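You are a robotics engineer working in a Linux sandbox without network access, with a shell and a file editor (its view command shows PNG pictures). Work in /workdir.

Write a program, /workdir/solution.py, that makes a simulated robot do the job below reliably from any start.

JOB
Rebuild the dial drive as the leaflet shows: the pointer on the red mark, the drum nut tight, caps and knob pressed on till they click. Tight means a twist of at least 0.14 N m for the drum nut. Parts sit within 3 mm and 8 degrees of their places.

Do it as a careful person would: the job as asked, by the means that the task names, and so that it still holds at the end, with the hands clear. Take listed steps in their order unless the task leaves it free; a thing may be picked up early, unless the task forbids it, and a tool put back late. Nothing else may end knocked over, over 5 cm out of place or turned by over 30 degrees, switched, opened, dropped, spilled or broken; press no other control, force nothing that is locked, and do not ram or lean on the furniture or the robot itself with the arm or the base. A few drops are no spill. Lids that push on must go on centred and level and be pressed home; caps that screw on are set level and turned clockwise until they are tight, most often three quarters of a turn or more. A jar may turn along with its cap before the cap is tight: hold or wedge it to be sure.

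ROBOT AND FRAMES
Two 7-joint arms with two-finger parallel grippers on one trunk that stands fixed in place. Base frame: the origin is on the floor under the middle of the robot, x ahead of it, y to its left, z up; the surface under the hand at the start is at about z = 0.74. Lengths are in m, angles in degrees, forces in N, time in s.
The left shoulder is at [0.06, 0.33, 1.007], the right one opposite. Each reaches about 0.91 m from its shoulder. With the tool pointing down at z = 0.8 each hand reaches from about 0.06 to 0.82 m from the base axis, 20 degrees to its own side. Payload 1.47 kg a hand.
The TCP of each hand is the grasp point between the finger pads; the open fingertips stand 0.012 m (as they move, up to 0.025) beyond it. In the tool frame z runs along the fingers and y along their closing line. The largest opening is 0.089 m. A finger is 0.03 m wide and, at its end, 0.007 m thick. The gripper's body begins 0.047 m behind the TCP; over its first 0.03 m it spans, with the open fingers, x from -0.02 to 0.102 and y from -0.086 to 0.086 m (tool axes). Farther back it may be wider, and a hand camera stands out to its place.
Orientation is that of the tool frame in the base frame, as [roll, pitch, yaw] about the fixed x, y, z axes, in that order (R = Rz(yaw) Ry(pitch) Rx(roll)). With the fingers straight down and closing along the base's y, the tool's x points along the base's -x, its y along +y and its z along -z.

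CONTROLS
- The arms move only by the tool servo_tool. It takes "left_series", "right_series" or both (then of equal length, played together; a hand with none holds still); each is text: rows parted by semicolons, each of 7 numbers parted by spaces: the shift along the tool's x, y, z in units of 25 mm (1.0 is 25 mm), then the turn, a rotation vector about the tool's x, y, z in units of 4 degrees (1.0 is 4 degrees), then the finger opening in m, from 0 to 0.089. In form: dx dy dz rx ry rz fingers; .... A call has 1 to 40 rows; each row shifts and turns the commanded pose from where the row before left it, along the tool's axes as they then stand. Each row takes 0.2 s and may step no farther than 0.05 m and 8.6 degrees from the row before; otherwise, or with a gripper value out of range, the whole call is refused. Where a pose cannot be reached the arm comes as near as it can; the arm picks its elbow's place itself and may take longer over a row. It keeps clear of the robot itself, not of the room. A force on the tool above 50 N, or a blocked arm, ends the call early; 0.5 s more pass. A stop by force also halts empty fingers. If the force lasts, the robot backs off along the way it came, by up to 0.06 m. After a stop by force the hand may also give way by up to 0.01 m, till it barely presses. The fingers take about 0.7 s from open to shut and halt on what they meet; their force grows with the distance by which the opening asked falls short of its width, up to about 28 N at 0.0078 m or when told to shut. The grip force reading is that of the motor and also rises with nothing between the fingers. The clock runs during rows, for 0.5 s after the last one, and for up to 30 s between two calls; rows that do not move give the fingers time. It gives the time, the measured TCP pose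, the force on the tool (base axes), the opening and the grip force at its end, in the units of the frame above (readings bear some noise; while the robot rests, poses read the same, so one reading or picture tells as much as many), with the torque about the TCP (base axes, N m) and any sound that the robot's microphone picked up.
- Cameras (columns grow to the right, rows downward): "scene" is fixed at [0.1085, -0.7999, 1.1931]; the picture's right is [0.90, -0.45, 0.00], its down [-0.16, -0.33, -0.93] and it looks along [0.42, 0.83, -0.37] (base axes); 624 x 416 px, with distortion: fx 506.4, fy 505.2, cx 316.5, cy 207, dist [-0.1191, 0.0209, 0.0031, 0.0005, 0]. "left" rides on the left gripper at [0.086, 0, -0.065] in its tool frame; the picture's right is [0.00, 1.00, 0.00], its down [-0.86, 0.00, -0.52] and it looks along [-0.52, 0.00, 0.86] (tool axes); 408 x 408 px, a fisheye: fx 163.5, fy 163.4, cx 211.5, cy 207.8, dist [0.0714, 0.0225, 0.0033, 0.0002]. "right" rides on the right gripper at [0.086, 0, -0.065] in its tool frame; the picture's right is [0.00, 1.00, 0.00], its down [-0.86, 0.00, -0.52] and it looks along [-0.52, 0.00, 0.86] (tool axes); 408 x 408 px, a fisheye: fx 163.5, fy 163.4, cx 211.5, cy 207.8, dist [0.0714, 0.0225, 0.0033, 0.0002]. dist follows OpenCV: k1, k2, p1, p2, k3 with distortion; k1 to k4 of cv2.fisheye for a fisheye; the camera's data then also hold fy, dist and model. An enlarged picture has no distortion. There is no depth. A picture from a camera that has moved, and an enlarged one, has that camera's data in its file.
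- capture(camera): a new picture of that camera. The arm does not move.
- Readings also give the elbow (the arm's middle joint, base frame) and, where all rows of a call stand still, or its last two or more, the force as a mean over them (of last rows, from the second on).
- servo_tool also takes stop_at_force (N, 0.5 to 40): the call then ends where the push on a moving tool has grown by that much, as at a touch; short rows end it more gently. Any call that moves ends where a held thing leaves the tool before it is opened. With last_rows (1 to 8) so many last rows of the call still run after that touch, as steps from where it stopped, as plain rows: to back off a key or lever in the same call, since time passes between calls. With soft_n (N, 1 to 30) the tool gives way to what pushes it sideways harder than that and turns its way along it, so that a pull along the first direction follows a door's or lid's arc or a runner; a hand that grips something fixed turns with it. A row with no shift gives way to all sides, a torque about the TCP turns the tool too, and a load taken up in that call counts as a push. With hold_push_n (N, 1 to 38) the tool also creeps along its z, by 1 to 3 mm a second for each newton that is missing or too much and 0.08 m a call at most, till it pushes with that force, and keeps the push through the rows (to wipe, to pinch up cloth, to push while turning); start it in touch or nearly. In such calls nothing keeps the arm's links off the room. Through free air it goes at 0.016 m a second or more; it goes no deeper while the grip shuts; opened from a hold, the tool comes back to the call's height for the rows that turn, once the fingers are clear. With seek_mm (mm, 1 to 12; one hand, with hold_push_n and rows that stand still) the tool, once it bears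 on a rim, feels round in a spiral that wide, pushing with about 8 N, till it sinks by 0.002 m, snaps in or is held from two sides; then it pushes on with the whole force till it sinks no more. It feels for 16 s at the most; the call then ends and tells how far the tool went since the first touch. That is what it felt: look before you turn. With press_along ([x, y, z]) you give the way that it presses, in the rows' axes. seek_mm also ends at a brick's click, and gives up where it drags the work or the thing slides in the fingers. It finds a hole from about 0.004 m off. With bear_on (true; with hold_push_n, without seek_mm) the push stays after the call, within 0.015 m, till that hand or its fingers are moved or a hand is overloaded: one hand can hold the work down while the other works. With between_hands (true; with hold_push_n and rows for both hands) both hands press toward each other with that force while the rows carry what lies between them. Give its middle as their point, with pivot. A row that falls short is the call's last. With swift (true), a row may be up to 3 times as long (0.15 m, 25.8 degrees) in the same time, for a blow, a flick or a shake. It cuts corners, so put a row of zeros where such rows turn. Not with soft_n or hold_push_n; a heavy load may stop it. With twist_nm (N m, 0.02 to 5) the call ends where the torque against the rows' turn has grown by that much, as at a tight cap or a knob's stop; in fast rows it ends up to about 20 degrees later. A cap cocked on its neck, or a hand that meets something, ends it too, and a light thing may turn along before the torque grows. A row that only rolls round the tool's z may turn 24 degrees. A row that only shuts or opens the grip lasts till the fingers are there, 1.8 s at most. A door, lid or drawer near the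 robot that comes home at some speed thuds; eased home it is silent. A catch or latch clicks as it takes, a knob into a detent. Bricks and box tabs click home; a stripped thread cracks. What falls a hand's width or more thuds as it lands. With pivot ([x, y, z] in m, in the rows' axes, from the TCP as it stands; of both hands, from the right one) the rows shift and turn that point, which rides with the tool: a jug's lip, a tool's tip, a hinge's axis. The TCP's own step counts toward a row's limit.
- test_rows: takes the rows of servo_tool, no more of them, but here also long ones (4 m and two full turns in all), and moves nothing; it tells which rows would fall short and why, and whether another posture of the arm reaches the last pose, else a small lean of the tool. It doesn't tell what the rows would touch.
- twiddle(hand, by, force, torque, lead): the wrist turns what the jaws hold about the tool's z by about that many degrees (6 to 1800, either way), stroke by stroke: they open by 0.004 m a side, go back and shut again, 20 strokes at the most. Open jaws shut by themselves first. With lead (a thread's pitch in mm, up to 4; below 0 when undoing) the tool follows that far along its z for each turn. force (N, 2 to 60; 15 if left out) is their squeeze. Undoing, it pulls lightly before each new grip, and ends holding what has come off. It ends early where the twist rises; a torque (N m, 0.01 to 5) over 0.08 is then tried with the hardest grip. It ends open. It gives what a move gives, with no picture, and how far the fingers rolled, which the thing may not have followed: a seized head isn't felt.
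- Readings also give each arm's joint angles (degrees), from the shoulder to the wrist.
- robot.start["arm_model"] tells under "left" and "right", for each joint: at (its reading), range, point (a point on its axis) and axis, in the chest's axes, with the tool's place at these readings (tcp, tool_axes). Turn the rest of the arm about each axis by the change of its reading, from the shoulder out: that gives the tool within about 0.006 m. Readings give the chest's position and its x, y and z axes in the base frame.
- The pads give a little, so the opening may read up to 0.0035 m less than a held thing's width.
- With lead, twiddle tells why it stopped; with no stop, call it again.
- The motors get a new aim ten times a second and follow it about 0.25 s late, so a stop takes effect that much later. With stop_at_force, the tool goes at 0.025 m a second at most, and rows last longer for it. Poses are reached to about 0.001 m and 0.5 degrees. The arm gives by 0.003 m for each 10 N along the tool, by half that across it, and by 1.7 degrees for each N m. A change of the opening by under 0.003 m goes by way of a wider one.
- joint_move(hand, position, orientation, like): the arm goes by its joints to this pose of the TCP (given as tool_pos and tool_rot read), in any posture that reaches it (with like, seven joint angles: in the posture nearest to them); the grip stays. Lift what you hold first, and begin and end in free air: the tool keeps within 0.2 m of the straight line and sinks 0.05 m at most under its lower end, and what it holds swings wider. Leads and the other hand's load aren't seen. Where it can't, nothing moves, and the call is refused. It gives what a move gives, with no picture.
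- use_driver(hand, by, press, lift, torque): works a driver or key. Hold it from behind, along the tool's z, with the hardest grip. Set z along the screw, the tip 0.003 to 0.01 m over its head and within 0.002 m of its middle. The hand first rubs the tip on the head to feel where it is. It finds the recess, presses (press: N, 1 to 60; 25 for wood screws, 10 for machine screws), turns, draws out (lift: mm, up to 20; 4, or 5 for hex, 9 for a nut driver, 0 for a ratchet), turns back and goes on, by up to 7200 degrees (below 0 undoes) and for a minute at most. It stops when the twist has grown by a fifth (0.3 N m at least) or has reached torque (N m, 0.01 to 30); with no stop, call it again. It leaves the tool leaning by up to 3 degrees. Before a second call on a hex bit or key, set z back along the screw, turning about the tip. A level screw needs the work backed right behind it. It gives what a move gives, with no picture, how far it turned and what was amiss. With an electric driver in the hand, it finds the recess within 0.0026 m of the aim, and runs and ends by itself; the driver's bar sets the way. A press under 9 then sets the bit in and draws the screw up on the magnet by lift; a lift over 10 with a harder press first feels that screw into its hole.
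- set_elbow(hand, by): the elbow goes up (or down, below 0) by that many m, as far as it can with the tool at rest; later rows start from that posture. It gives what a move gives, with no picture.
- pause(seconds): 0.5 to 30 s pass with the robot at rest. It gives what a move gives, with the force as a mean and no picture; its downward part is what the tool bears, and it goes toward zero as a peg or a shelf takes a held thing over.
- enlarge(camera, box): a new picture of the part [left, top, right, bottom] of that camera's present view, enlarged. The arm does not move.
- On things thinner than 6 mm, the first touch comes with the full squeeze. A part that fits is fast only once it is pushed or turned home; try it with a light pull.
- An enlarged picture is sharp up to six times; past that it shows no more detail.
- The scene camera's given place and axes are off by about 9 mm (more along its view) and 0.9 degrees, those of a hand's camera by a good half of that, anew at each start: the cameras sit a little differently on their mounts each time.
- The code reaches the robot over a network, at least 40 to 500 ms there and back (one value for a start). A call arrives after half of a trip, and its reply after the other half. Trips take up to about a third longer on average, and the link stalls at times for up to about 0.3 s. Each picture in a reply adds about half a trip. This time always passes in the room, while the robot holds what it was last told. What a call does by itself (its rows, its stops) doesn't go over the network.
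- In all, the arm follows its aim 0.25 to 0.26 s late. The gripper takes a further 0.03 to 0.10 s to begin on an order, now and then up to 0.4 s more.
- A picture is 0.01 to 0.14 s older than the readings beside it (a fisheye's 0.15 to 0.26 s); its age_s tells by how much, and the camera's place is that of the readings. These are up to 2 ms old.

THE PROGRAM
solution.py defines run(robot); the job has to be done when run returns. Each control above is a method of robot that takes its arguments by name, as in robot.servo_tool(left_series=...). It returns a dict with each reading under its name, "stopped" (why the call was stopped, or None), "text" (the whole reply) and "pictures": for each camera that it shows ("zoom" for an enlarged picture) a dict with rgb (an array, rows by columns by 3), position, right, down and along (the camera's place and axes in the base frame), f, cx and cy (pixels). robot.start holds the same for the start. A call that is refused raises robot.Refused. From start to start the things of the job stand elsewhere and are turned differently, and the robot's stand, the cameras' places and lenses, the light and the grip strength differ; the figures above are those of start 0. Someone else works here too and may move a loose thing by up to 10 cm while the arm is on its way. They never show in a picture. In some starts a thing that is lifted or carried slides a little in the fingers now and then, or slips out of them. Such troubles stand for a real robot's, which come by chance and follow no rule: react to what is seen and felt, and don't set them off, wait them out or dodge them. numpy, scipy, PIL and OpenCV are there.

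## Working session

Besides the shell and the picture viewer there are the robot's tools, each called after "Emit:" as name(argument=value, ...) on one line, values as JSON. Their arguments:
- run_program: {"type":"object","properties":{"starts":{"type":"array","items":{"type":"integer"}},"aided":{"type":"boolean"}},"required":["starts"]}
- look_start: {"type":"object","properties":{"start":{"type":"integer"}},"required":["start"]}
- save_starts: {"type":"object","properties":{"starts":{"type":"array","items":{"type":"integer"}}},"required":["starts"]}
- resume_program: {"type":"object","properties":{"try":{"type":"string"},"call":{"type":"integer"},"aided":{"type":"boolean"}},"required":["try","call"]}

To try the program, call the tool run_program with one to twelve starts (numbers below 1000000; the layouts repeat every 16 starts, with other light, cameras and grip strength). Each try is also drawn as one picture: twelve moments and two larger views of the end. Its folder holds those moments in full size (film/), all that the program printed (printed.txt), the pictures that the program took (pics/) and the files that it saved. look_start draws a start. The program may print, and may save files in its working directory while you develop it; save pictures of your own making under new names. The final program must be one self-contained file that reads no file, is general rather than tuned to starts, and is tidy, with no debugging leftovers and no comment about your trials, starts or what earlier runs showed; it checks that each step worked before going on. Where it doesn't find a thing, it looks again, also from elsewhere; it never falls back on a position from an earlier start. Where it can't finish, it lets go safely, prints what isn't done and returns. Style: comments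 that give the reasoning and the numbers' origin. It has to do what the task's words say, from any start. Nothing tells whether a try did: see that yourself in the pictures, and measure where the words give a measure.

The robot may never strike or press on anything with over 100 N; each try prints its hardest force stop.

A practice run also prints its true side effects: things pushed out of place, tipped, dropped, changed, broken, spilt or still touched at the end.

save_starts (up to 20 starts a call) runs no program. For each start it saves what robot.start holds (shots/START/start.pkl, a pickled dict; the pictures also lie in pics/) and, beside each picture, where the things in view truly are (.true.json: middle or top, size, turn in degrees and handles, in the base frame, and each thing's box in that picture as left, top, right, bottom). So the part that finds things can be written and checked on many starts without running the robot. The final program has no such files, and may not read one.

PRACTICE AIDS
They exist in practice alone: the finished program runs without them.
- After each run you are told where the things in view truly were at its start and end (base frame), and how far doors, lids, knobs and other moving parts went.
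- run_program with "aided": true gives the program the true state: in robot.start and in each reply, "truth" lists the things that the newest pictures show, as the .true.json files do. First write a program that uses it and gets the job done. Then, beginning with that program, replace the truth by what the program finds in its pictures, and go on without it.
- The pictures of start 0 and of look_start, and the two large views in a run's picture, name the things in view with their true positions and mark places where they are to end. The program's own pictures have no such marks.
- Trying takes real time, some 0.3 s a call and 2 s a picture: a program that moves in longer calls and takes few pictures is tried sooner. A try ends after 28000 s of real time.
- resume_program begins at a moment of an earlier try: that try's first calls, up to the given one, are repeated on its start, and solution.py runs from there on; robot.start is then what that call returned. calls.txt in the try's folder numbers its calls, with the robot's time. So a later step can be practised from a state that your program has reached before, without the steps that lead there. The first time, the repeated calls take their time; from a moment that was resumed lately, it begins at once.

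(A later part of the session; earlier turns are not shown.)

Emit:
run_program(starts=[32,33,37,41,45,47], aided=true)

```text
start 32: the program ran to its end; ended at 893 s after 539 calls; force stops 1, the hardest at 52 N; side effects: none; picture: runs/019_start32/film.png
truly, at the start (base frame, m): dial drive chassis middle [0.68, -0.084, 0.781], turned -95.0 degrees; nylon pulley middle [0.622, 0.16, 0.755], turned -165.0 degrees; nylon pulley middle [0.592, 0.114, 0.755], turned 78.0 degrees; nylon pulley middle [0.442, 0.177, 0.744], turned 123.0 degrees; cord drum middle [0.431, -0.326, 0.761], turned 92.0 degrees; zinc flywheel middle [0.557, -0.259, 0.758], turned -84.0 degrees; orange pointer middle [0.498, 0.084, 0.759], turned 96.0 degrees; red axle cap middle [0.452, -0.074, 0.757], turned 106.0 degrees; red axle cap middle [0.459, -0.152, 0.757], turned 121.0 degrees; red axle cap middle [0.605, -0.356, 0.757], turned 109.0 degrees; drum nut middle [0.426, 0.018, 0.757], turned 176.0 degrees; black drive knob middle [0.545, -0.162, 0.761], turned -26.0 degrees; blue t-shirt middle [0.622, 0.338, 0.788]; wash basket middle [0.6, 0.33, 0.765], turned -180.0 degrees; green job board middle [0.585, -0.115, 0.745], turned -90.0 degrees
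truly, at the end (base frame, m): dial drive chassis middle [0.68, -0.084, 0.781], turned -95.0 degrees; nylon pulley middle [0.67, -0.091, 0.781], turned 134.0 degrees; nylon pulley middle [0.713, -0.199, 0.781], turned 14.0 degrees; nylon pulley middle [0.733, 0.024, 0.781], turned 68.0 degrees; cord drum middle [0.431, -0.326, 0.761], turned 92.0 degrees; zinc flywheel middle [0.557, -0.259, 0.758], turned -84.0 degrees; orange pointer middle [0.516, -0.003, 0.759], turned 100.0 degrees; red axle cap middle [0.733, 0.024, 0.792], turned 114.0 degrees; red axle cap middle [0.671, -0.091, 0.792], turned 130.0 degrees; red axle cap middle [0.713, -0.199, 0.792], turned 123.0 degrees; drum nut middle [0.426, 0.018, 0.757], turned 176.0 degrees; black drive knob middle [0.545, -0.162, 0.761], turned -26.0 degrees; folded blue t-shirt middle [0.584, -0.564, 0.769], turned -89.0 degrees; folded blue t-shirt middle [0.601, -0.559, 0.749], turned -91.0 degrees
Stopped, as the pointer could not be fitted.  Not fitted: pointer, flywheel, drum, knob, nut

start 33: the program ran to its end; ended at 960 s after 538 calls; force stops 0; side effects: none; picture: runs/019_start33/film.png
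truly, at the start (base frame, m): dial drive chassis middle [0.555, -0.007, 0.781], turned 103.0 degrees; nylon pulley middle [0.355, 0.158, 0.744], turned -61.0 degrees; nylon pulley middle [0.422, 0.139, 0.755], turned -34.0 degrees; nylon pulley middle [0.34, -0.025, 0.744], turned -77.0 degrees; cord drum middle [0.578, -0.208, 0.761], turned -109.0 degrees; zinc flywheel middle [0.702, -0.099, 0.757], turned 76.0 degrees; orange pointer middle [0.387, -0.181, 0.759], turned -138.0 degrees; red axle cap middle [0.402, -0.037, 0.757], turned 123.0 degrees; red axle cap middle [0.407, 0.216, 0.757], turned -3.0 degrees; red axle cap middle [0.354, -0.127, 0.746], turned -58.0 degrees; drum nut middle [0.44, -0.17, 0.757], turned 103.0 degrees; black drive knob middle [0.347, 0.074, 0.75], turned 65.0 degrees; folded blue t-shirt middle [0.534, -0.464, 0.769], turned -89.0 degrees; folded blue t-shirt middle [0.551, -0.459, 0.749], turned -91.0 degrees; green job board middle [0.535, -0.015, 0.745], turned -90.0 degrees
truly, at the end (base frame, m): dial drive chassis middle [0.555, -0.008, 0.781], turned 103.0 degrees; nylon pulley middle [0.488, 0.093, 0.781], turned -65.0 degrees; nylon pulley middle [0.562, 0.002, 0.781], turned -43.0 degrees; nylon pulley middle [0.537, -0.126, 0.781], turned -17.0 degrees; cord drum middle [0.586, -0.064, 0.787], turned -97.0 degrees; zinc flywheel middle [0.563, 0.068, 0.782], turned 24.0 degrees; orange pointer middle [0.534, -0.07, 0.782], turned 103.0 degrees; red axle cap middle [0.562, 0.002, 0.792], turned 119.0 degrees; red axle cap middle [0.488, 0.092, 0.792], turned -11.0 degrees; red axle cap middle [0.537, -0.126, 0.792], turned -80.0 degrees; drum nut middle [0.587, -0.064, 0.803], turned 84.0 degrees; black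 drive knob middle [0.563, 0.068, 0.799], turned 66.0 degrees; screening can middle [0.52, -0.69, 0.796], turned -90.0 degrees; folded blue t-shirt middle [0.534, -0.464, 0.769], turned -89.0 degrees; screening can middle [0.52, -0.76, 0.796], turned -90.0 degrees; folded blue t-shirt middle [0.551, -0.459, 0.749], turned -91.0 degrees
knob: the left arm was halted (stopped in row 11 (left hand): the held thing left the tool; the commanded pose is now the measured one); looking again

start 37: the program ran to its end; ended at 903 s after 520 calls; force stops 0; side effects: none; picture: runs/019_start37/film.png
truly, at the start (base frame, m): dial drive chassis middle [0.582, -0.058, 0.781], turned -89.0 degrees; nylon pulley middle [0.495, -0.036, 0.755], turned -11.0 degrees; nylon pulley middle [0.466, -0.123, 0.755], turned 29.0 degrees; nylon pulley middle [0.674, -0.034, 0.755], turned 78.0 degrees; cord drum middle [0.641, -0.272, 0.761], turned -69.0 degrees; zinc flywheel middle [0.399, -0.07, 0.758], turned 177.0 degrees; orange pointer middle [0.367, -0.288, 0.753], turned -165.0 degrees; red axle cap middle [0.687, 0.073, 0.757], turned 13.0 degrees; red axle cap middle [0.477, -0.276, 0.757], turned 82.0 degrees; red axle cap middle [0.651, 0.207, 0.757], turned 79.0 degrees; drum nut middle [0.479, 0.165, 0.757], turned -71.0 degrees; black drive knob middle [0.375, -0.147, 0.757], turned 77.0 degrees; green job board middle [0.546, -0.059, 0.745], turned -89.0 degrees; folded blue t-shirt middle [0.534, -0.514, 0.769], turned -89.0 degrees; folded blue t-shirt middle [0.551, -0.509, 0.749], turned -91.0 degrees; blue t-shirt middle [0.572, 0.388, 0.788]
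truly, at the end (base frame, m): dial drive chassis middle [0.581, -0.058, 0.781], turned -89.0 degrees; nylon pulley middle [0.572, -0.066, 0.781], turned -29.0 degrees; nylon pulley middle [0.627, -0.169, 0.781], turned -7.0 degrees; nylon pulley middle [0.622, 0.055, 0.781], turned 26.0 degrees; cord drum middle [0.561, 0.004, 0.787], turned -40.0 degrees; zinc flywheel middle [0.558, -0.13, 0.782], turned 163.0 degrees; orange pointer middle [0.614, -0.001, 0.782], turned -89.0 degrees; red axle cap middle [0.573, -0.066, 0.792], turned -10.0 degrees; red axle cap middle [0.627, -0.169, 0.792], turned 93.0 degrees; red axle cap middle [0.622, 0.055, 0.792], turned 48.0 degrees; drum nut middle [0.561, 0.003, 0.803], turned -104.0 degrees; black drive knob middle [0.558, -0.131, 0.799], turned 25.0 degrees; folded blue t-shirt middle [0.534, -0.514, 0.769], turned -89.0 degrees; screening can middle [0.52, -0.74, 0.796], turned -90.0 degrees; folded blue t-shirt middle [0.551, -0.509, 0.749], turned -91.0 degrees; screening can middle [0.52, -0.81, 0.796], turned -90.0 degrees

start 41: the program ran to its end; ended at 821 s after 462 calls; force stops 0; side effects: none; picture: runs/019_start41/film.png
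truly, at the start (base frame, m): dial drive chassis middle [0.558, -0.176, 0.781], turned -62.0 degrees; nylon pulley middle [0.326, -0.038, 0.752], turned 162.0 degrees; nylon pulley middle [0.55, 0.107, 0.755], turned 97.0 degrees; nylon pulley middle [0.568, 0.053, 0.755], turned 77.0 degrees; cord drum middle [0.593, -0.384, 0.761], turned -165.0 degrees; zinc flywheel middle [0.322, -0.383, 0.755], turned 90.0 degrees; orange pointer middle [0.409, -0.006, 0.759], turned -154.0 degrees; red axle cap middle [0.337, -0.105, 0.757], turned 85.0 degrees; red axle cap middle [0.473, 0.073, 0.757], turned 83.0 degrees; red axle cap middle [0.575, 0.008, 0.757], turned -159.0 degrees; drum nut middle [0.352, -0.325, 0.757], turned 0.0 degrees; black drive knob middle [0.293, -0.212, 0.75], turned 27.0 degrees; green job board middle [0.495, -0.161, 0.745], turned -90.0 degrees; blue t-shirt middle [0.522, 0.288, 0.788]; wash basket middle [0.5, 0.28, 0.765], turned -180.0 degrees; dial drive leaflet middle [0.809, -0.166, 0.873], turned -93.0 degrees
truly, at the end (base frame, m): dial drive chassis middle [0.559, -0.176, 0.781], turned -62.0 degrees; nylon pulley middle [0.65, -0.254, 0.781], turned 75.0 degrees; nylon pulley middle [0.543, -0.057, 0.781], turned 73.0 degrees; nylon pulley middle [0.554, -0.187, 0.781], turned 50.0 degrees; cord drum middle [0.513, -0.13, 0.787], turned -126.0 degrees; zinc flywheel middle [0.571, -0.251, 0.782], turned 43.0 degrees; orange pointer middle [0.562, -0.111, 0.782], turned -62.0 degrees; red axle cap middle [0.649, -0.254, 0.792], turned 54.0 degrees; red axle cap middle [0.543, -0.057, 0.792], turned 72.0 degrees; red axle cap middle [0.554, -0.187, 0.792], turned -177.0 degrees; drum nut middle [0.512, -0.13, 0.803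], turned 0.0 degrees; black drive knob middle [0.571, -0.251, 0.799], turned -5.0 degrees; folded blue t-shirt middle [0.484, -0.614, 0.769], turned -89.0 degrees; folded blue t-shirt middle [0.501, -0.609, 0.749], turned -91.0 degrees; screening can middle [0.47, -0.84, 0.796], turned -90.0 degrees

start 45: the program ran to its end; ended at 963 s after 553 calls; force stops 0; side effects: none; picture: runs/019_start45/film.png
truly, at the start (base frame, m): dial drive chassis middle [0.571, -0.065, 0.781], turned -90.0 degrees; nylon pulley middle [0.411, 0.047, 0.755], turned -177.0 degrees; nylon pulley middle [0.453, 0.17, 0.755], turned 105.0 degrees; nylon pulley middle [0.63, 0.119, 0.755], turned 59.0 degrees; cord drum middle [0.682, -0.225, 0.761], turned -107.0 degrees; zinc flywheel middle [0.675, 0.01, 0.758], turned 105.0 degrees; orange pointer middle [0.344, -0.244, 0.757], turned 90.0 degrees; red axle cap middle [0.397, -0.156, 0.757], turned 153.0 degrees; red axle cap middle [0.672, 0.078, 0.757], turned -169.0 degrees; red axle cap middle [0.579, 0.11, 0.757], turned 124.0 degrees; drum nut middle [0.545, -0.231, 0.757], turned -87.0 degrees; black drive knob middle [0.671, -0.137, 0.761], turned 156.0 degrees; green job board middle [0.535, -0.065, 0.745], turned -90.0 degrees; folded blue t-shirt middle [0.534, -0.514, 0.769], turned -89.0 degrees; blue t-shirt middle [0.572, 0.388, 0.788]
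truly, at the end (base frame, m): dial drive chassis middle [0.571, -0.065, 0.781], turned -90.0 degrees; nylon pulley middle [0.614, -0.176, 0.781], turned 139.0 degrees; nylon pulley middle [0.613, 0.047, 0.781], turned 139.0 degrees; nylon pulley middle [0.562, -0.073, 0.781], turned 43.0 degrees; cord drum middle [0.552, -0.003, 0.787], turned -89.0 degrees; zinc flywheel middle [0.546, -0.137, 0.782], turned 92.0 degrees; orange pointer middle [0.604, -0.008, 0.782], turned -90.0 degrees; red axle cap middle [0.614, -0.177, 0.792], turned 148.0 degrees; red axle cap middle [0.562, -0.073, 0.792], turned 176.0 degrees; red axle cap middle [0.613, 0.047, 0.792], turned 121.0 degrees; drum nut middle [0.551, -0.003, 0.803], turned -60.0 degrees; black drive knob middle [0.546, -0.137, 0.799], turned 151.0 degrees; folded blue t-shirt middle [0.534, -0.514, 0.769], turned -89.0 degrees; screening can middle [0.52, -0.74, 0.796], turned -90.0 degrees; folded blue t-shirt middle [0.551, -0.509, 0.749], turned -91.0 degrees; screening can middle [0.52, -0.81, 0.796], turned -90.0 degrees
pulley: the pulley does not sit in the fingers as it was taken; looking again

start 47: the program ran to its end; ended at 898 s after 553 calls; force stops 0; side effects: none; picture: runs/019_start47/film.png
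truly, at the start (base frame, m): dial drive chassis middle [0.485, 0.023, 0.781], turned -89.0 degrees; nylon pulley middle [0.373, 0.026, 0.755], turned 116.0 degrees; nylon pulley middle [0.679, 0.03, 0.755], turned 166.0 degrees; nylon pulley middle [0.695, -0.049, 0.755], turned -44.0 degrees; cord drum middle [0.694, -0.213, 0.761], turned 48.0 degrees; zinc flywheel middle [0.348, -0.049, 0.753], turned -65.0 degrees; orange pointer middle [0.415, 0.22, 0.759], turned 54.0 degrees; red axle cap middle [0.622, 0.178, 0.757], turned -49.0 degrees; red axle cap middle [0.591, 0.234, 0.757], turned 77.0 degrees; red axle cap middle [0.462, 0.215, 0.757], turned 98.0 degrees; drum nut middle [0.397, 0.273, 0.75], turned -12.0 degrees; black drive knob middle [0.467, -0.156, 0.761], turned -19.0 degrees; blue t-shirt middle [0.572, 0.438, 0.788]; wash basket middle [0.55, 0.43, 0.765], turned -180.0 degrees; green job board middle [0.535, -0.015, 0.745], turned -90.0 degrees
truly, at the end (base frame, m): dial drive chassis middle [0.485, 0.023, 0.781], turned -89.0 degrees; nylon pulley middle [0.476, 0.015, 0.781], turned 129.0 degrees; nylon pulley middle [0.526, 0.136, 0.781], turned -158.0 degrees; nylon pulley middle [0.53, -0.088, 0.781], turned -70.0 degrees; cord drum middle [0.694, -0.213, 0.761], turned 48.0 degrees; zinc flywheel middle [0.348, -0.049, 0.753], turned -65.0 degrees; orange pointer middle [0.617, -0.004, 0.759], turned 20.0 degrees; red axle cap middle [0.53, -0.088, 0.792], turned -71.0 degrees; red axle cap middle [0.526, 0.136, 0.792], turned 66.0 degrees; red axle cap middle [0.476, 0.015, 0.792], turned 79.0 degrees; drum nut middle [0.397, 0.273, 0.75], turned -12.0 degrees; black drive knob middle [0.467, -0.156, 0.761], turned -19.0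 degrees; screening can middle [0.52, -0.69, 0.796], turned -90.0 degrees; folded blue t-shirt middle [0.534, -0.464, 0.769], turned -89.0 degrees; screening can middle [0.52, -0.76, 0.796], turned -90.0 degrees; folded blue t-shirt middle [0.551, -0.459, 0.749], turned -91.0 degrees
pulley: the pulley is not where it was; looking again
Stopped, as the pointer could not be fitted.  Not fitted: pointer, flywheel, drum, knob, nut
```

```bash
cd /workdir; ls runs | tail -20; ls dev dev/src; wc -l dev/src/*.py
```

```text
017_start34
017_start36
017_start37
017_start38
017_start39
017_start42
018_start32
018_start33
018_start35
018_start37
018_start41
018_start45
018_start46
018_start47
019_start32
019_start33
019_start37
019_start41
019_start45
019_start47
dev:
M.pkl
ba.pkl
ba2.pkl
boards.pkl
build.sh
cal.pkl
ctx.sh
d_b.py
d_common.py
d_data.py
d_log.py
d_phys.py
d_reach.py
d_survey.py
ed.py
geo.py
lib.py
lib0.py
mont.py
o0.txt
o1.txt
off.py
posts.pkl
span.sh
src
t1.py
t10.py
t11.py
t12.py
t13.py
t14.py
t15.py
t16.py
t17.py
t18.py
t19.py
t2.py
t20.py
t21.py
t22.py
t23.py
t24.py
t25.py
t26.py
t27.py
t28.py
t29.py
t2lib.py
t3.py
t30.py
t31.py
t32.py
t33.py
t34.py
t35.py
t36.py
t4.py
t5.py
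t6.py
t7.py
t8.py
t9.py

dev/src:
10_core.py
20_arm.py
25_shapes.py
30_view.py
40_chassis.py
50_parts.py
60_bench.py
70_plan.py
80_job.py
  116 dev/src/10_core.py
  192 dev/src/20_arm.py
  112 dev/src/25_shapes.py
  130 dev/src/30_view.py
  188 dev/src/40_chassis.py
  176 dev/src/50_parts.py
  179 dev/src/60_bench.py
  182 dev/src/70_plan.py
  566 dev/src/80_job.py
 1841 total
```

```bash
cd /workdir; cat dev/src/10_core.py dev/src/20_arm.py
```

```text
import collections
import functools
import itertools
import math

import cv2
import numpy as np
from numpy.lib.stride_tricks import sliding_window_view
from scipy.ndimage import binary_erosion, gaussian_filter, maximum_filter
from scipy.optimize import least_squares
from scipy.spatial.transform import Rotation

MM = 0.001
UP = np.array([0.0, 0.0, 1.0])


class Trouble(Exception):
    """A move did not work out, but another try may; the message says which and how."""


class OutOfReach(Trouble):
    """The arm stopped short without meeting anything."""


class GiveUp(Exception):
    """The job cannot go on."""


# ---------------------------------------------------------------- frames (4 x 4 matrices)

def shift(x=0.0, y=0.0, z=0.0):
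    frame = np.eye(4)
    frame[:3, 3] = x, y, z
    return frame


def turn(axis, degrees):
    frame = np.eye(4)
    frame[:3, :3] = Rotation.from_rotvec(np.radians(degrees) * np.asarray(axis, float)).as_matrix()
    return frame


def turn_x(degrees):
    return turn((1, 0, 0), degrees)


def turn_y(degrees):
    return turn((0, 1, 0), degrees)


def turn_z(degrees):
    return turn((0, 0, 1), degrees)


def nudge(six):
    """The frame of a shift (m) and a rotation vector (rad)."""
    frame = shift(*six[:3])
    frame[:3, :3] = cv2.Rodrigues(np.asarray(six[3:], float))[0]
    return frame


def inv(frame):
    out = np.eye(4)
    out[:3, :3] = frame[:3, :3].T
    out[:3, 3] = -frame[:3, 3] @ frame[:3, :3]
    return out


def pointing(direction):
    """A frame whose z runs along the direction."""
    return turn_z(heading(direction)) @ turn_y(math.degrees(math.acos(np.clip(unit(direction)[2], -1, 1))))


def apply(frame, points):
    return np.asarray(points) @ frame[:3, :3].T + frame[:3, 3]


def rotvec(frame):
    return Rotation.from_matrix(frame[:3, :3]).as_rotvec()


def between(a, b, share):
    """The frame that lies this share of the way from a to b."""
    out = a @ nudge(np.r_[0, 0, 0, share * rotvec(inv(a) @ b)])
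    out[:3, 3] = (1 - share) * a[:3, 3] + share * b[:3, 3]
    return out


def apart(a, b):
    """Distance (m) and angle (degrees) between two frames."""
    return np.linalg.norm(a[:3, 3] - b[:3, 3]), np.degrees(np.linalg.norm(rotvec(inv(a) @ b)))


def alike(frames, frame, distance, angle):
    """Which of the frames lie within this distance and angle of the one."""
    near = np.linalg.norm(frames[:, :3, 3] - frame[:3, 3], axis=1) < distance
    return near & ((frames[:, :3, :3] * frame[:3, :3]).sum((1, 2)) > 1 + 2 * math.cos(math.radians(angle)))


def heading(vector):
    return math.degrees(math.atan2(vector[1], vector[0]))


def tilt(frame):
    """Degrees between the frame's z and straight up."""
    return math.degrees(math.acos(np.clip(frame[2, 2], -1, 1)))


def wrap(degrees):
    return (degrees + 180) % 360 - 180


def unit(vectors):
    return vectors / (np.linalg.norm(vectors, axis=-1, keepdims=True) + 1e-12)


# ---------------------------------------------------------------- the arms

OPEN = 0.089
FINGERS_DOWN = turn_y(180)
# The hand camera in the tool frame, as the robot's description gives it.
CAMERA = shift(0.086, 0, -0.065) @ turn_y(-31.1) @ turn_z(90)


def fingertip(gap):
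    """How far the fingertips stand beyond the TCP.  The fingers swing on 55 mm links; touching the
    board gave 12.3 mm when open, 21.2 mm at a gap of 60 mm and 25.4 mm at 20 mm."""
    return math.sqrt(0.055 ** 2 - (gap / 2 - 0.009) ** 2) - 0.0297


def hand_frame(point, yaw, lean=0.0):
    """Fingers down at this point.  At yaw 0 the camera is on the robot's side of the fingers; a
    positive lean points the fingers away from the camera's side."""
    return shift(*point) @ turn_z(yaw) @ turn_y(-lean) @ FINGERS_DOWN


class Arm:
    def __init__(self, robot, side):
        self.robot, self.side = robot, side
        self.sign = 1 if side == "left" else -1
        self.shoulder = np.add(robot.start["chest position"], robot.start["arm_model"][side]["point"][0])
        self.mount = np.eye(4)  # from the camera's given place to its true one
        self.gap_asked = OPEN
        self.load, self.width = None, 0.0  # what the fingers hold, as a Thing in the tool frame, and its width
        self.heard = ""
        self.unreached = []  # hand frames that it could not take after all
        self.note(robot.start)
        self.aim = self.pose  # rows count from the commanded pose, so it is tracked here

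    def note(self, reply):
        self.reply = reply
        self.pose = shift(*reply[self.side + "_tool_pos"])
        self.pose[:3, :3] = Rotation.from_euler("xyz", reply[self.side + "_tool_rot"], degrees=True).as_matrix()
        self.gap = reply[self.side + "_finger_gap"]
        self.joints = reply[self.side + "_joint angles"]
        self.force = np.array(reply[self.side + "_wrist_force"])
        self.heard += str(reply.get("heard") or "")
        self.at_rest = False
        return reply

    def bearing(self, point):
        return heading(np.asarray(point)[:2] - self.shoulder[:2])

    def yaw_for(self, point, roll):
        return self.bearing(point) + self.sign * roll

    def posture(self, frames):
        """With the elbow up: the wrist's place, its distance from the shoulder, its roll (0 where the camera
        points back at the arm) and its bend.  From the arm model: the upper arm is 0.295 m long, the forearm
        0.354 m, and the wrist lies 0.247 m behind the TCP and 0.076 m off the tool's axis."""
        origin, axes, elbow = frames[..., :3, 3], frames[..., :3, :3], self.shoulder + 0.2 * UP
        for _ in range(3):
            side = unit(np.einsum("...i,...ij->...j", elbow - origin, axes) * (1, 1, 0))
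            wrist = origin + np.einsum("...ij,...j->...i", axes, 0.076 * side - 0.247 * UP)
            stretch = np.linalg.norm(wrist - self.shoulder, axis=-1, keepdims=True)
            way = (wrist - self.shoulder) / stretch
            along = (0.295 ** 2 - 0.354 ** 2 + stretch ** 2) / (2 * stretch)
            rise = np.sqrt(np.maximum(0.295 ** 2 - along ** 2, 0))
            elbow = self.shoulder + along * way + rise * unit(UP - way * way[..., 2:])
        roll = self.sign * np.degrees(np.arctan2(side[..., 1], side[..., 0])) % 360
        bend = np.degrees(np.arccos(np.clip((unit(wrist - elbow) * axes[..., 2]).sum(-1), -1, 1)))
        return wrist, stretch[..., 0], roll, bend

    def strain(self, frames):
        """How awkward the hand frames are for this arm; infinite where it cannot take them.  The roll's end
        stops lie at 5 and 355 degrees, and a straight arm or wrist cannot move every way."""
        _, stretch, roll, bend = self.posture(frames)
        possible = (abs(stretch - 0.44) < 0.193) & (abs(roll - 170) < 150) & (abs(bend - 90) < 62)
        for frame in self.unreached:
            possible &= ~alike(frames, frame, 0.06, 35)
        # Reaching far across the chest, the arm has to dodge the robot itself.
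        x, y, _ = (frames[:, :3, 3] - self.shoulder).T
        across = -self.sign * np.degrees(np.arctan2(y, x))
        cost = (np.maximum(stretch - 0.58, 0) / 0.04) ** 2 + abs(roll - 50) / 300 + np.maximum(across - 52, 0) / 4
        return np.where(possible, cost, np.inf)

    def play(self, frames, hold=0, **options):
        """Run one row for each frame and `hold` still rows; returns why the call was stopped, or None."""
        frames = list(frames)
        frames += [frames[-1] if frames else self.aim] * hold
        for first in range(0, len(frames), 40):
            rows, chunk = [], frames[first:first + 40]
            for before, after in zip([self.aim] + chunk, chunk):
                step = inv(before) @ after
                rows.append([*step[:3, 3] / 0.025, *np.degrees(rotvec(step)) / 4, self.gap_asked])
            text = ";".join(" ".join(f"{value:.5f}" for value in row) for row in rows)
            self.note(self.robot.servo_tool(**{self.side + "_series": text}, **options))
            self.aim = chunk[-1]
            if self.reply["stopped"]:
                self.aim = self.pose
                break
        return self.reply["stopped"]

    def path(self, start, goal, step):
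        distance, angle = apart(start, goal)
        count = max(1, math.ceil(distance / step), math.ceil(angle / 8))
        return [between(start, goal, (k + 1) / count) for k in range(count)]

    def line(self, goal, step=0.02, hold=0, **options):
        return self.play(self.path(self.aim, goal, step), hold, **options)

    def swing(self, start, goal, step):
        """A straight path on which the wrist rolls the way that has no end stop in it.  The fingers' slant
        changes apart from the roll: far out it is only the slant that brings a point within reach."""
        def slanted(point, slant):
            axis = np.cross(slant, UP)
            angle = math.degrees(math.atan2(np.linalg.norm(axis), -slant[2]))
            return shift(*point) @ turn_z(self.bearing(point)) @ turn(unit(axis), angle)

        ends = []
        for frame, roll in ((start, self.joints[6] + 180), (goal, self.posture(goal)[2])):
            slant = frame[:3, 2] @ turn_z(self.bearing(frame[:3, 3]))[:3, :3]
            yaw = heading((inv(slanted(frame[:3, 3], slant)) @ frame)[:3, 1]) - 90
            ends.append(np.r_[frame[:3, 3], slant, roll + wrap(self.sign * yaw - roll)])
        for count in itertools.count(max(1, math.ceil(apart(start, goal)[0] / step))):
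            frames = [slanted(row[:3], row[3:6]) @ turn_z(self.sign * row[6]) @ FINGERS_DOWN
                      for row in np.linspace(*ends, count + 1)]
            if all(apart(a, b)[1] < 8.2 for a, b in zip(frames, frames[1:])):
                return frames[1:]

    def travel(self, goal, height):
        """Straight up to the height, across, and straight down to the goal."""
        lifted = shift(z=max(0.0, height - self.aim[2, 3])) @ self.aim
        above = shift(z=max(0.0, height - goal[2, 3])) @ goal
        # The arm lags and cuts corners, so it waits a row at each of them.
        frames = self.path(self.aim, lifted, 0.03) + [lifted] if lifted[2, 3] > self.aim[2, 3] + MM else []
        frames += self.swing(lifted, above, 0.04)
        if above[2, 3] > goal[2, 3] + MM:
            frames += [above] + self.path(above, goal, 0.02)
        stopped = self.play(frames, hold=1)
        if apart(self.pose, goal)[0] > 3 * MM:
            self.rest()
        distance, angle = apart(self.pose, goal)
        if stopped or distance > 8 * MM or angle > 4:
            self.aim = self.pose
            if stopped:
                raise Trouble(f"the {self.side} arm was halted ({stopped})")
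            raise OutOfReach(f"the {self.side} arm did not get to {goal[:3, 3].round(3)}")

    def home_in(self, goal, within=0.4 * MM):
        """The joints stick by about 0.6 mm at the tool, so correct by the reading until the tool is at the goal."""
        for _ in range(5):
            distance, angle = apart(self.pose, goal)
            if distance < within and angle < 0.5:
                break
            self.aim = self.pose
            self.line(goal if distance > 1.5 * MM else between(self.pose, goal, 0.8), 0.01, hold=1)
        self.aim = self.pose

    def fingers(self, gap):
        self.gap_asked = float(np.clip(gap, 0, OPEN))
        self.play([], hold=2)

    def rest(self):
        """A picture is up to 0.26 s older than its pose, so the arm has to have come to rest first."""
        if not self.at_rest:
            self.note(self.robot.pause(seconds=0.6))
            self.at_rest = True

    def reset_posture(self, goal):
        """Go by the joints to the plain elbow-up posture, which is far from all joint limits."""
        like = [-self.sign * self.bearing(goal[:3, 3]), -10, 0, 125, 0, 65, float(self.posture(goal)[2]) - 180]
        angles = Rotation.from_matrix(goal[:3, :3]).as_euler("xyz", degrees=True)
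        self.note(self.robot.joint_move(hand=self.side, position=goal[:3, 3].tolist(),
                                        orientation=angles.tolist(), like=like))
        self.aim = goal if apart(goal, self.pose)[0] < 3 * MM else self.pose

    def look(self, point, radius):
        """An enlarged picture of the ball of this radius round the point."""
        self.rest()
        lens = self.robot.start["pictures"][self.side]
        x, y, z = apply(inv(self.pose @ CAMERA @ self.mount), point)
        off_axis = math.atan2(math.hypot(x, y), z)
        bent = off_axis * (1 + sum(k * off_axis ** (2 * n + 2) for n, k in enumerate(lens["dist"])))
        middle = np.array([lens["cx"], lens["cy"]]) + lens["f"] * bent * unit(np.array([x, y]))
        # A sixth of the picture is the most that an enlargement resolves.
        size = min(lens["rgb"].shape[:2])
        half = int(np.clip(lens["f"] * math.atan(radius / math.hypot(x, y, z)), size / 12, size / 4))
        u, v = np.clip(middle, half, size - half).astype(int).tolist()
        reply = self.robot.enlarge(camera=self.side, box=[u - half, v - half, u + half, v + half])
        return View(reply["pictures"]["zoom"], self)

    def frames_to_see(self, point, distance, roll, lean):
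        """Hand frames that put the point in the middle of the picture, tipped ever more toward the shoulder."""
        frame = hand_frame((0, 0, 0), self.sign * roll, lean) @ shift(*-apply(CAMERA, (0, 0, distance)))
        return np.array([shift(*point) @ turn_z(self.bearing(point)) @ turn_y(-tip) @ frame for tip in range(0, 36, 5)])
```

```bash
cd /workdir; cat dev/src/70_plan.py
```

```text
# ---------------------------------------------------------------- room for the hand, and where to grip

@functools.lru_cache
def hand_points(gap):
    """Points on the fingers, and on the gripper's body, the camera and the wrist (tool frame)."""
    def block(xs, ys, zs):
        return [(x, sign * y, z) for x in xs for y in ys for z in zs for sign in (-1, 1)]

    side, tip = gap / 2 / MM, fingertip(gap) / MM
    fingers = (block(np.linspace(-15, 15, 9), side + np.array([0, 3.5, 7]), [tip])
               + block((-15, 15), (side, side + 8), tip - np.array([4, 8, 12, 16, 24, 32]))
               + block(np.linspace(-15, 15, 9), (side + 12, side + 16), [tip - 18]))
    body = (block((-15, 15), (side + 8, side + 30), [tip - 42]) + block((-20, 0, 20), (10, 30, 50, 70, 86), [-47])
            + block((45, 70, 102), (8, 25), [-47])
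            + block((-50, 50), [15], (-90, -130, -170)) + block((-25, 25), [45], (-90, -130, -170)))
    return np.array(fingers) * MM, np.array(body) * MM


class Terrain:
    """Maps of the heights that a hand has to stay above, in cells of 1 mm in the board's frame."""
    HALF = np.array([450, 600])

    def __init__(self, bench, but=None):
        self.bench, self.to_cells = bench, np.diag([1 / MM, 1 / MM, 1, 1]) @ inv(bench.board)
        self.to_cells[:2, 3] += self.HALF + 0.5
        x, y = np.ogrid[-self.HALF[0]:self.HALF[0], -self.HALF[1]:self.HALF[1]]
        behind, beside = x * MM - BOARD_HALF[0], abs(y) * MM - BOARD_HALF[1]
        heights = np.where((abs(x) * MM < BOARD_HALF[0]) & (beside < 0), 0, -BOARD_THICK).astype(np.float32)
        plate = flat_grid(bench.chassis, PLATE_HALF, 0.7 * MM).reshape(-1, 3)
        for points in [plate] + [apply(thing.pose, thing.shape.surface) for thing in bench.things(but)[2:]]:
            np.maximum.at(heights, *self.cells(points))
        self.tight, self.wide = (cv2.dilate(heights, cv2.getStructuringElement(cv2.MORPH_ELLIPSE, (size, size)))
                                 for size in (4 + 1, 24 + 1))
        # What stands round the board is not measured but given room: behind it the leaflet, which rises
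        # at 55 degrees to 0.265 m; beside it a basket or a tray with a 50 mm rim, and cloth up to 0.15 m.
        self.clutter = np.maximum(np.clip(1.43 * (behind - 0.01), 0, 0.27),
                                  np.clip(np.minimum(5 * (beside - 0.015), 0.035 + 0.7 * beside), 0, 0.15)) - BOARD_THICK

    def cells(self, points):
        local = apply(self.to_cells, points)
        return tuple(np.clip(local[..., k].astype(int), 0, 2 * self.HALF[k] - 1) for k in (0, 1)), local[..., 2]

    def clearances(self, frames, points, *maps):
        """For each map and frame, the least height of the points (given in that frame) above the map."""
        cells, z = self.cells(points @ frames[:, :3, :3].transpose(0, 2, 1) + frames[:, None, :3, 3])
        return [(z - heights[cells]).min(1) for heights in maps]

    def cost(self, arm, frames, gaps):
        """How ill the hand frames suit the arm and the room, with the fingers at each of these gaps."""
        cost = np.full(len(frames), np.inf)
        upright = np.flatnonzero(frames[:, 2, 2] < -0.42)  # beyond 65 degrees the wrist comes down on the table
        cost[upright] = arm.strain(frames[upright]) + 4 * (1 + frames[upright, 2, 2])
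        fingers, body = (np.concatenate(points) for points in zip(*map(hand_points, gaps)))
        left = np.flatnonzero(np.isfinite(cost))
        for some in np.array_split(left, len(left) // 2000 + 1):
            tight, wide, loose = self.clearances(frames[some], fingers, self.tight, self.wide, self.clutter)
            solid, doubtful = self.clearances(frames[some], body, self.wide, self.clutter)
            wrist = arm.posture(frames[some])[0][:, 2] - self.bench.table_z
            cost[some] += np.where((tight > 0.9 * MM) & (solid > 8 * MM) & (wrist > 0.11), 0, np.inf)
            cost[some] += (np.maximum(3 * MM - tight, 0) / (3 * MM)) ** 2 + np.clip(-wide / 0.008, 0, 1)
            cost[some] += (np.maximum(-loose, 0) + np.maximum(0.01 - doubtful, 0)) / 0.02
        for failed in self.bench.failed:  # try something else where a grip has gone wrong
            cost += 3 * alike(frames, failed, 0.02, 15)
        return cost

    def safe_height(self, arm, goal):
        """The TCP height at which the hand and its load pass 12 mm over all that lies on the way, and over
        a part 20 mm high that someone may have put there."""
        frames = np.array([arm.aim] + arm.swing(arm.aim, goal, 0.015))
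        points = [*hand_points(round(arm.gap, 3)), *hand_points(arm.gap_asked)]
        if arm.load:
            points.append(apply(arm.load.pose, arm.load.shape.sample))
        clearance, = self.clearances(frames, np.concatenate(points), np.maximum(self.wide, self.clutter).clip(0.02))
        return (frames[:, 2, 3] - clearance).max() + 12 * MM

    def free_spots(self, radius, arms, count):
        """Places on the board with this much room round them, the ones nearest to both arms first."""
        room = cv2.distanceTransform((abs(self.tight) < MM).astype(np.uint8), cv2.DIST_L2, 5) * MM
        points = flat_grid(self.bench.board, BOARD_HALF, 0.01).reshape(-1, 3)
        room = room[self.cells(points)[0]]
        far = np.max([np.linalg.norm(points[:, :2] - arm.shoulder[:2], axis=1) for arm in arms], 0)
        spots = []
        for k in np.argsort(np.maximum(far, 0.56) - 3 * np.minimum(room - radius, 0.03)):
            if room[k] > radius and len(spots) < count and all(np.linalg.norm(points[k] - s) > 0.07 for s in spots):
                spots.append(points[k])
        return spots


# Where the pads can take each part: turn about its z (degrees), width, the half-length and the range of
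# heights of the patch that they touch (mm).  On a round part the patch is a line.
HOLDS = {PULLEY: [(0, 23, 0, 0, 9)], CAP: [(0, 13, 0, 0, 10.4)], FLYWHEEL: [(0, 48, 0, 0, 14)],
         DRUM: [(0, 22, 0, 9, 20), (0, 58, 0, 0, 9)], KNOB: [(0, 32, 0, 0, 18)], NUT: [(0, 22, 0, 4, 13)],
         POINTER: [(0, 16, 12, 1, 16), (180, 16, 12, 1, 16), (90, 26, 7, 1, 16), (270, 26, 7, 1, 16)]}
SPARE = 9 * MM  # how much wider than the part the fingers open


@functools.lru_cache
def grips(kind):
    """All ways to hold a part, as batches (width, hand frames in the part's frame, costs), the best first."""
    batches = []
    for spin, width, half, low, high in HOLDS[kind]:
        width, tip, frames, costs = width * MM, fingertip(width * MM), [], []
        patch = np.array([(x, 0, z) for x in np.arange(-half, half + 0.1) for z in np.arange(low + 0.25, high, 0.5)]) * MM
        rest = apply(turn_z(-spin), kind.surface[::3])
        rest = rest[abs(rest[:, 1]) > width / 2 + MM]  # what sticks out into the fingers' way
        offsets = [sign * offset for offset in (4, 7, 9.5, 11.5, 13, 15.5, 18) for sign in (-1, 1)] + [0]
        for lean, offset, depth in itertools.product(range(-180, 180, 10), offsets, np.arange(-3, 7, 1.5)):
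            frame = hand_frame(patch.mean(0), 0, lean) @ shift(-offset * MM, 0, depth * MM - tip)
            (x, _, z), (rest_x, _, rest_z) = apply(inv(frame), patch).T, apply(inv(frame), rest).T
            share = ((abs(x) < 14 * MM) & (z < tip - 0.5 * MM)).mean() * (1.6 if half else 1)  # a face has more to give
            if share > 0.38 and not ((abs(rest_x) < 17 * MM) & (rest_z < tip + 1.4 * MM)).any():
                frames.append(turn_z(spin) @ frame)
                costs.append(6 * max(0, 1 - share) ** 2 + (offset / 12) ** 2 + 1.5 * abs(math.sin(math.radians(lean))))
        order = np.argsort(costs)
        batches += [(width, np.array(frames)[some], np.array(costs)[some])
                    for some in np.array_split(order, len(order) // 60)]
    return sorted(batches, key=lambda batch: batch[2][0])


def spun(kind, pose, step=10):
    """The poses that differ from this one by turns that leave the part as it is."""
    if not kind.round:
        return pose[None]
    flips = [np.eye(4), shift(z=kind.height) @ turn_x(180)][:1 + kind.reversible]
    return np.array([pose @ flip @ turn_z(angle) for flip in flips for angle in range(0, 360, step)])


def aligned(kind, pose, like):
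    """The same pose, told so that it is as near as can be to another."""
    if kind.reversible and pose[:3, 2] @ like[:3, 2] < 0:
        pose = pose @ shift(z=kind.height) @ turn_x(180)
    return pose @ turn_z(heading(like[:3, 1] @ pose[:3, :3]) - 90) if kind.round else pose


def best_poses(terrain, arm, poses, extra, width, frames):
    """For each grip (hand frame in the part's frame) the least cost among the part's poses, and that pose.
    The pads have to close about level, or one of them would come down on the part."""
    hands = poses[:, None] @ frames
    slope = abs(hands[..., 2, 1])
    cost = np.full(slope.shape, np.inf)
    cost[slope < 0.3] = terrain.cost(arm, hands[slope < 0.3], (width, width + SPARE))
    cost += 8 * slope + np.reshape(extra, (-1, 1))
    return cost.min(0), poses[cost.argmin(0)]


Plan = collections.namedtuple("Plan", "cost arm width grip start")


def plan_move(terrain, arms, thing, goals, extra=0.0):
    """The arm and the grip that best take the thing from where it lies to one of the goal poses."""
    best, starts = Plan(np.inf, *[None] * 4), spun(thing.shape, thing.pose)
    for (width, frames, costs), (arm, handicap) in itertools.product(grips(thing.shape), arms):
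        if costs[0] > best.cost:
            break
        taking, start = best_poses(terrain, arm, starts, 0.0, width, frames)
        total = costs + taking + handicap
        hopeful = np.flatnonzero(total < best.cost)
        if len(hopeful):
            total = total[hopeful] + best_poses(terrain, arm, goals, extra, width, frames[hopeful])[0]
            if total.min() < best.cost:
                k = hopeful[total.argmin()]
                best = Plan(total.min(), arm, width, frames[k], start[k])
    return best


def resting_poses(kind, spots):
    """Poses in which to put a part down on these spots, and their costs.  Let go at a lean it drops onto its foot:
    none tips over below 40 degrees, a flat one below 65.  On its side is the last resort, and the half-way stop
    for a part that is upside down."""
    leans = [(0, 0), (12, 1), (24, 3), (90, 9)] + [(40, 5)] * bool(kind.width > 2.5 * kind.height)
    axes = [(0, 1, 0), (0, -1, 0)] + [(1, 0, 0), (-1, 0, 0)] * (not kind.round)
    poses, costs = [], []
    for (lean, cost), axis in itertools.product(leans, axes):
        leaning = turn(axis, lean) @ shift(*-kind.middle)
        lowest = apply(leaning, kind.surface)[:, 2].min()
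        if (lean or axis == axes[0]) and (kind.round or lowest > -0.016):  # not on the pointer's needle
            for (rank, spot), yaw in itertools.product(enumerate(spots), range(0, 360, 20)):
                poses.append(shift(*spot - lowest * UP) @ turn_z(yaw) @ leaning)
                costs.append(cost + 0.2 * rank)
    return np.array(poses), np.array(costs)
```

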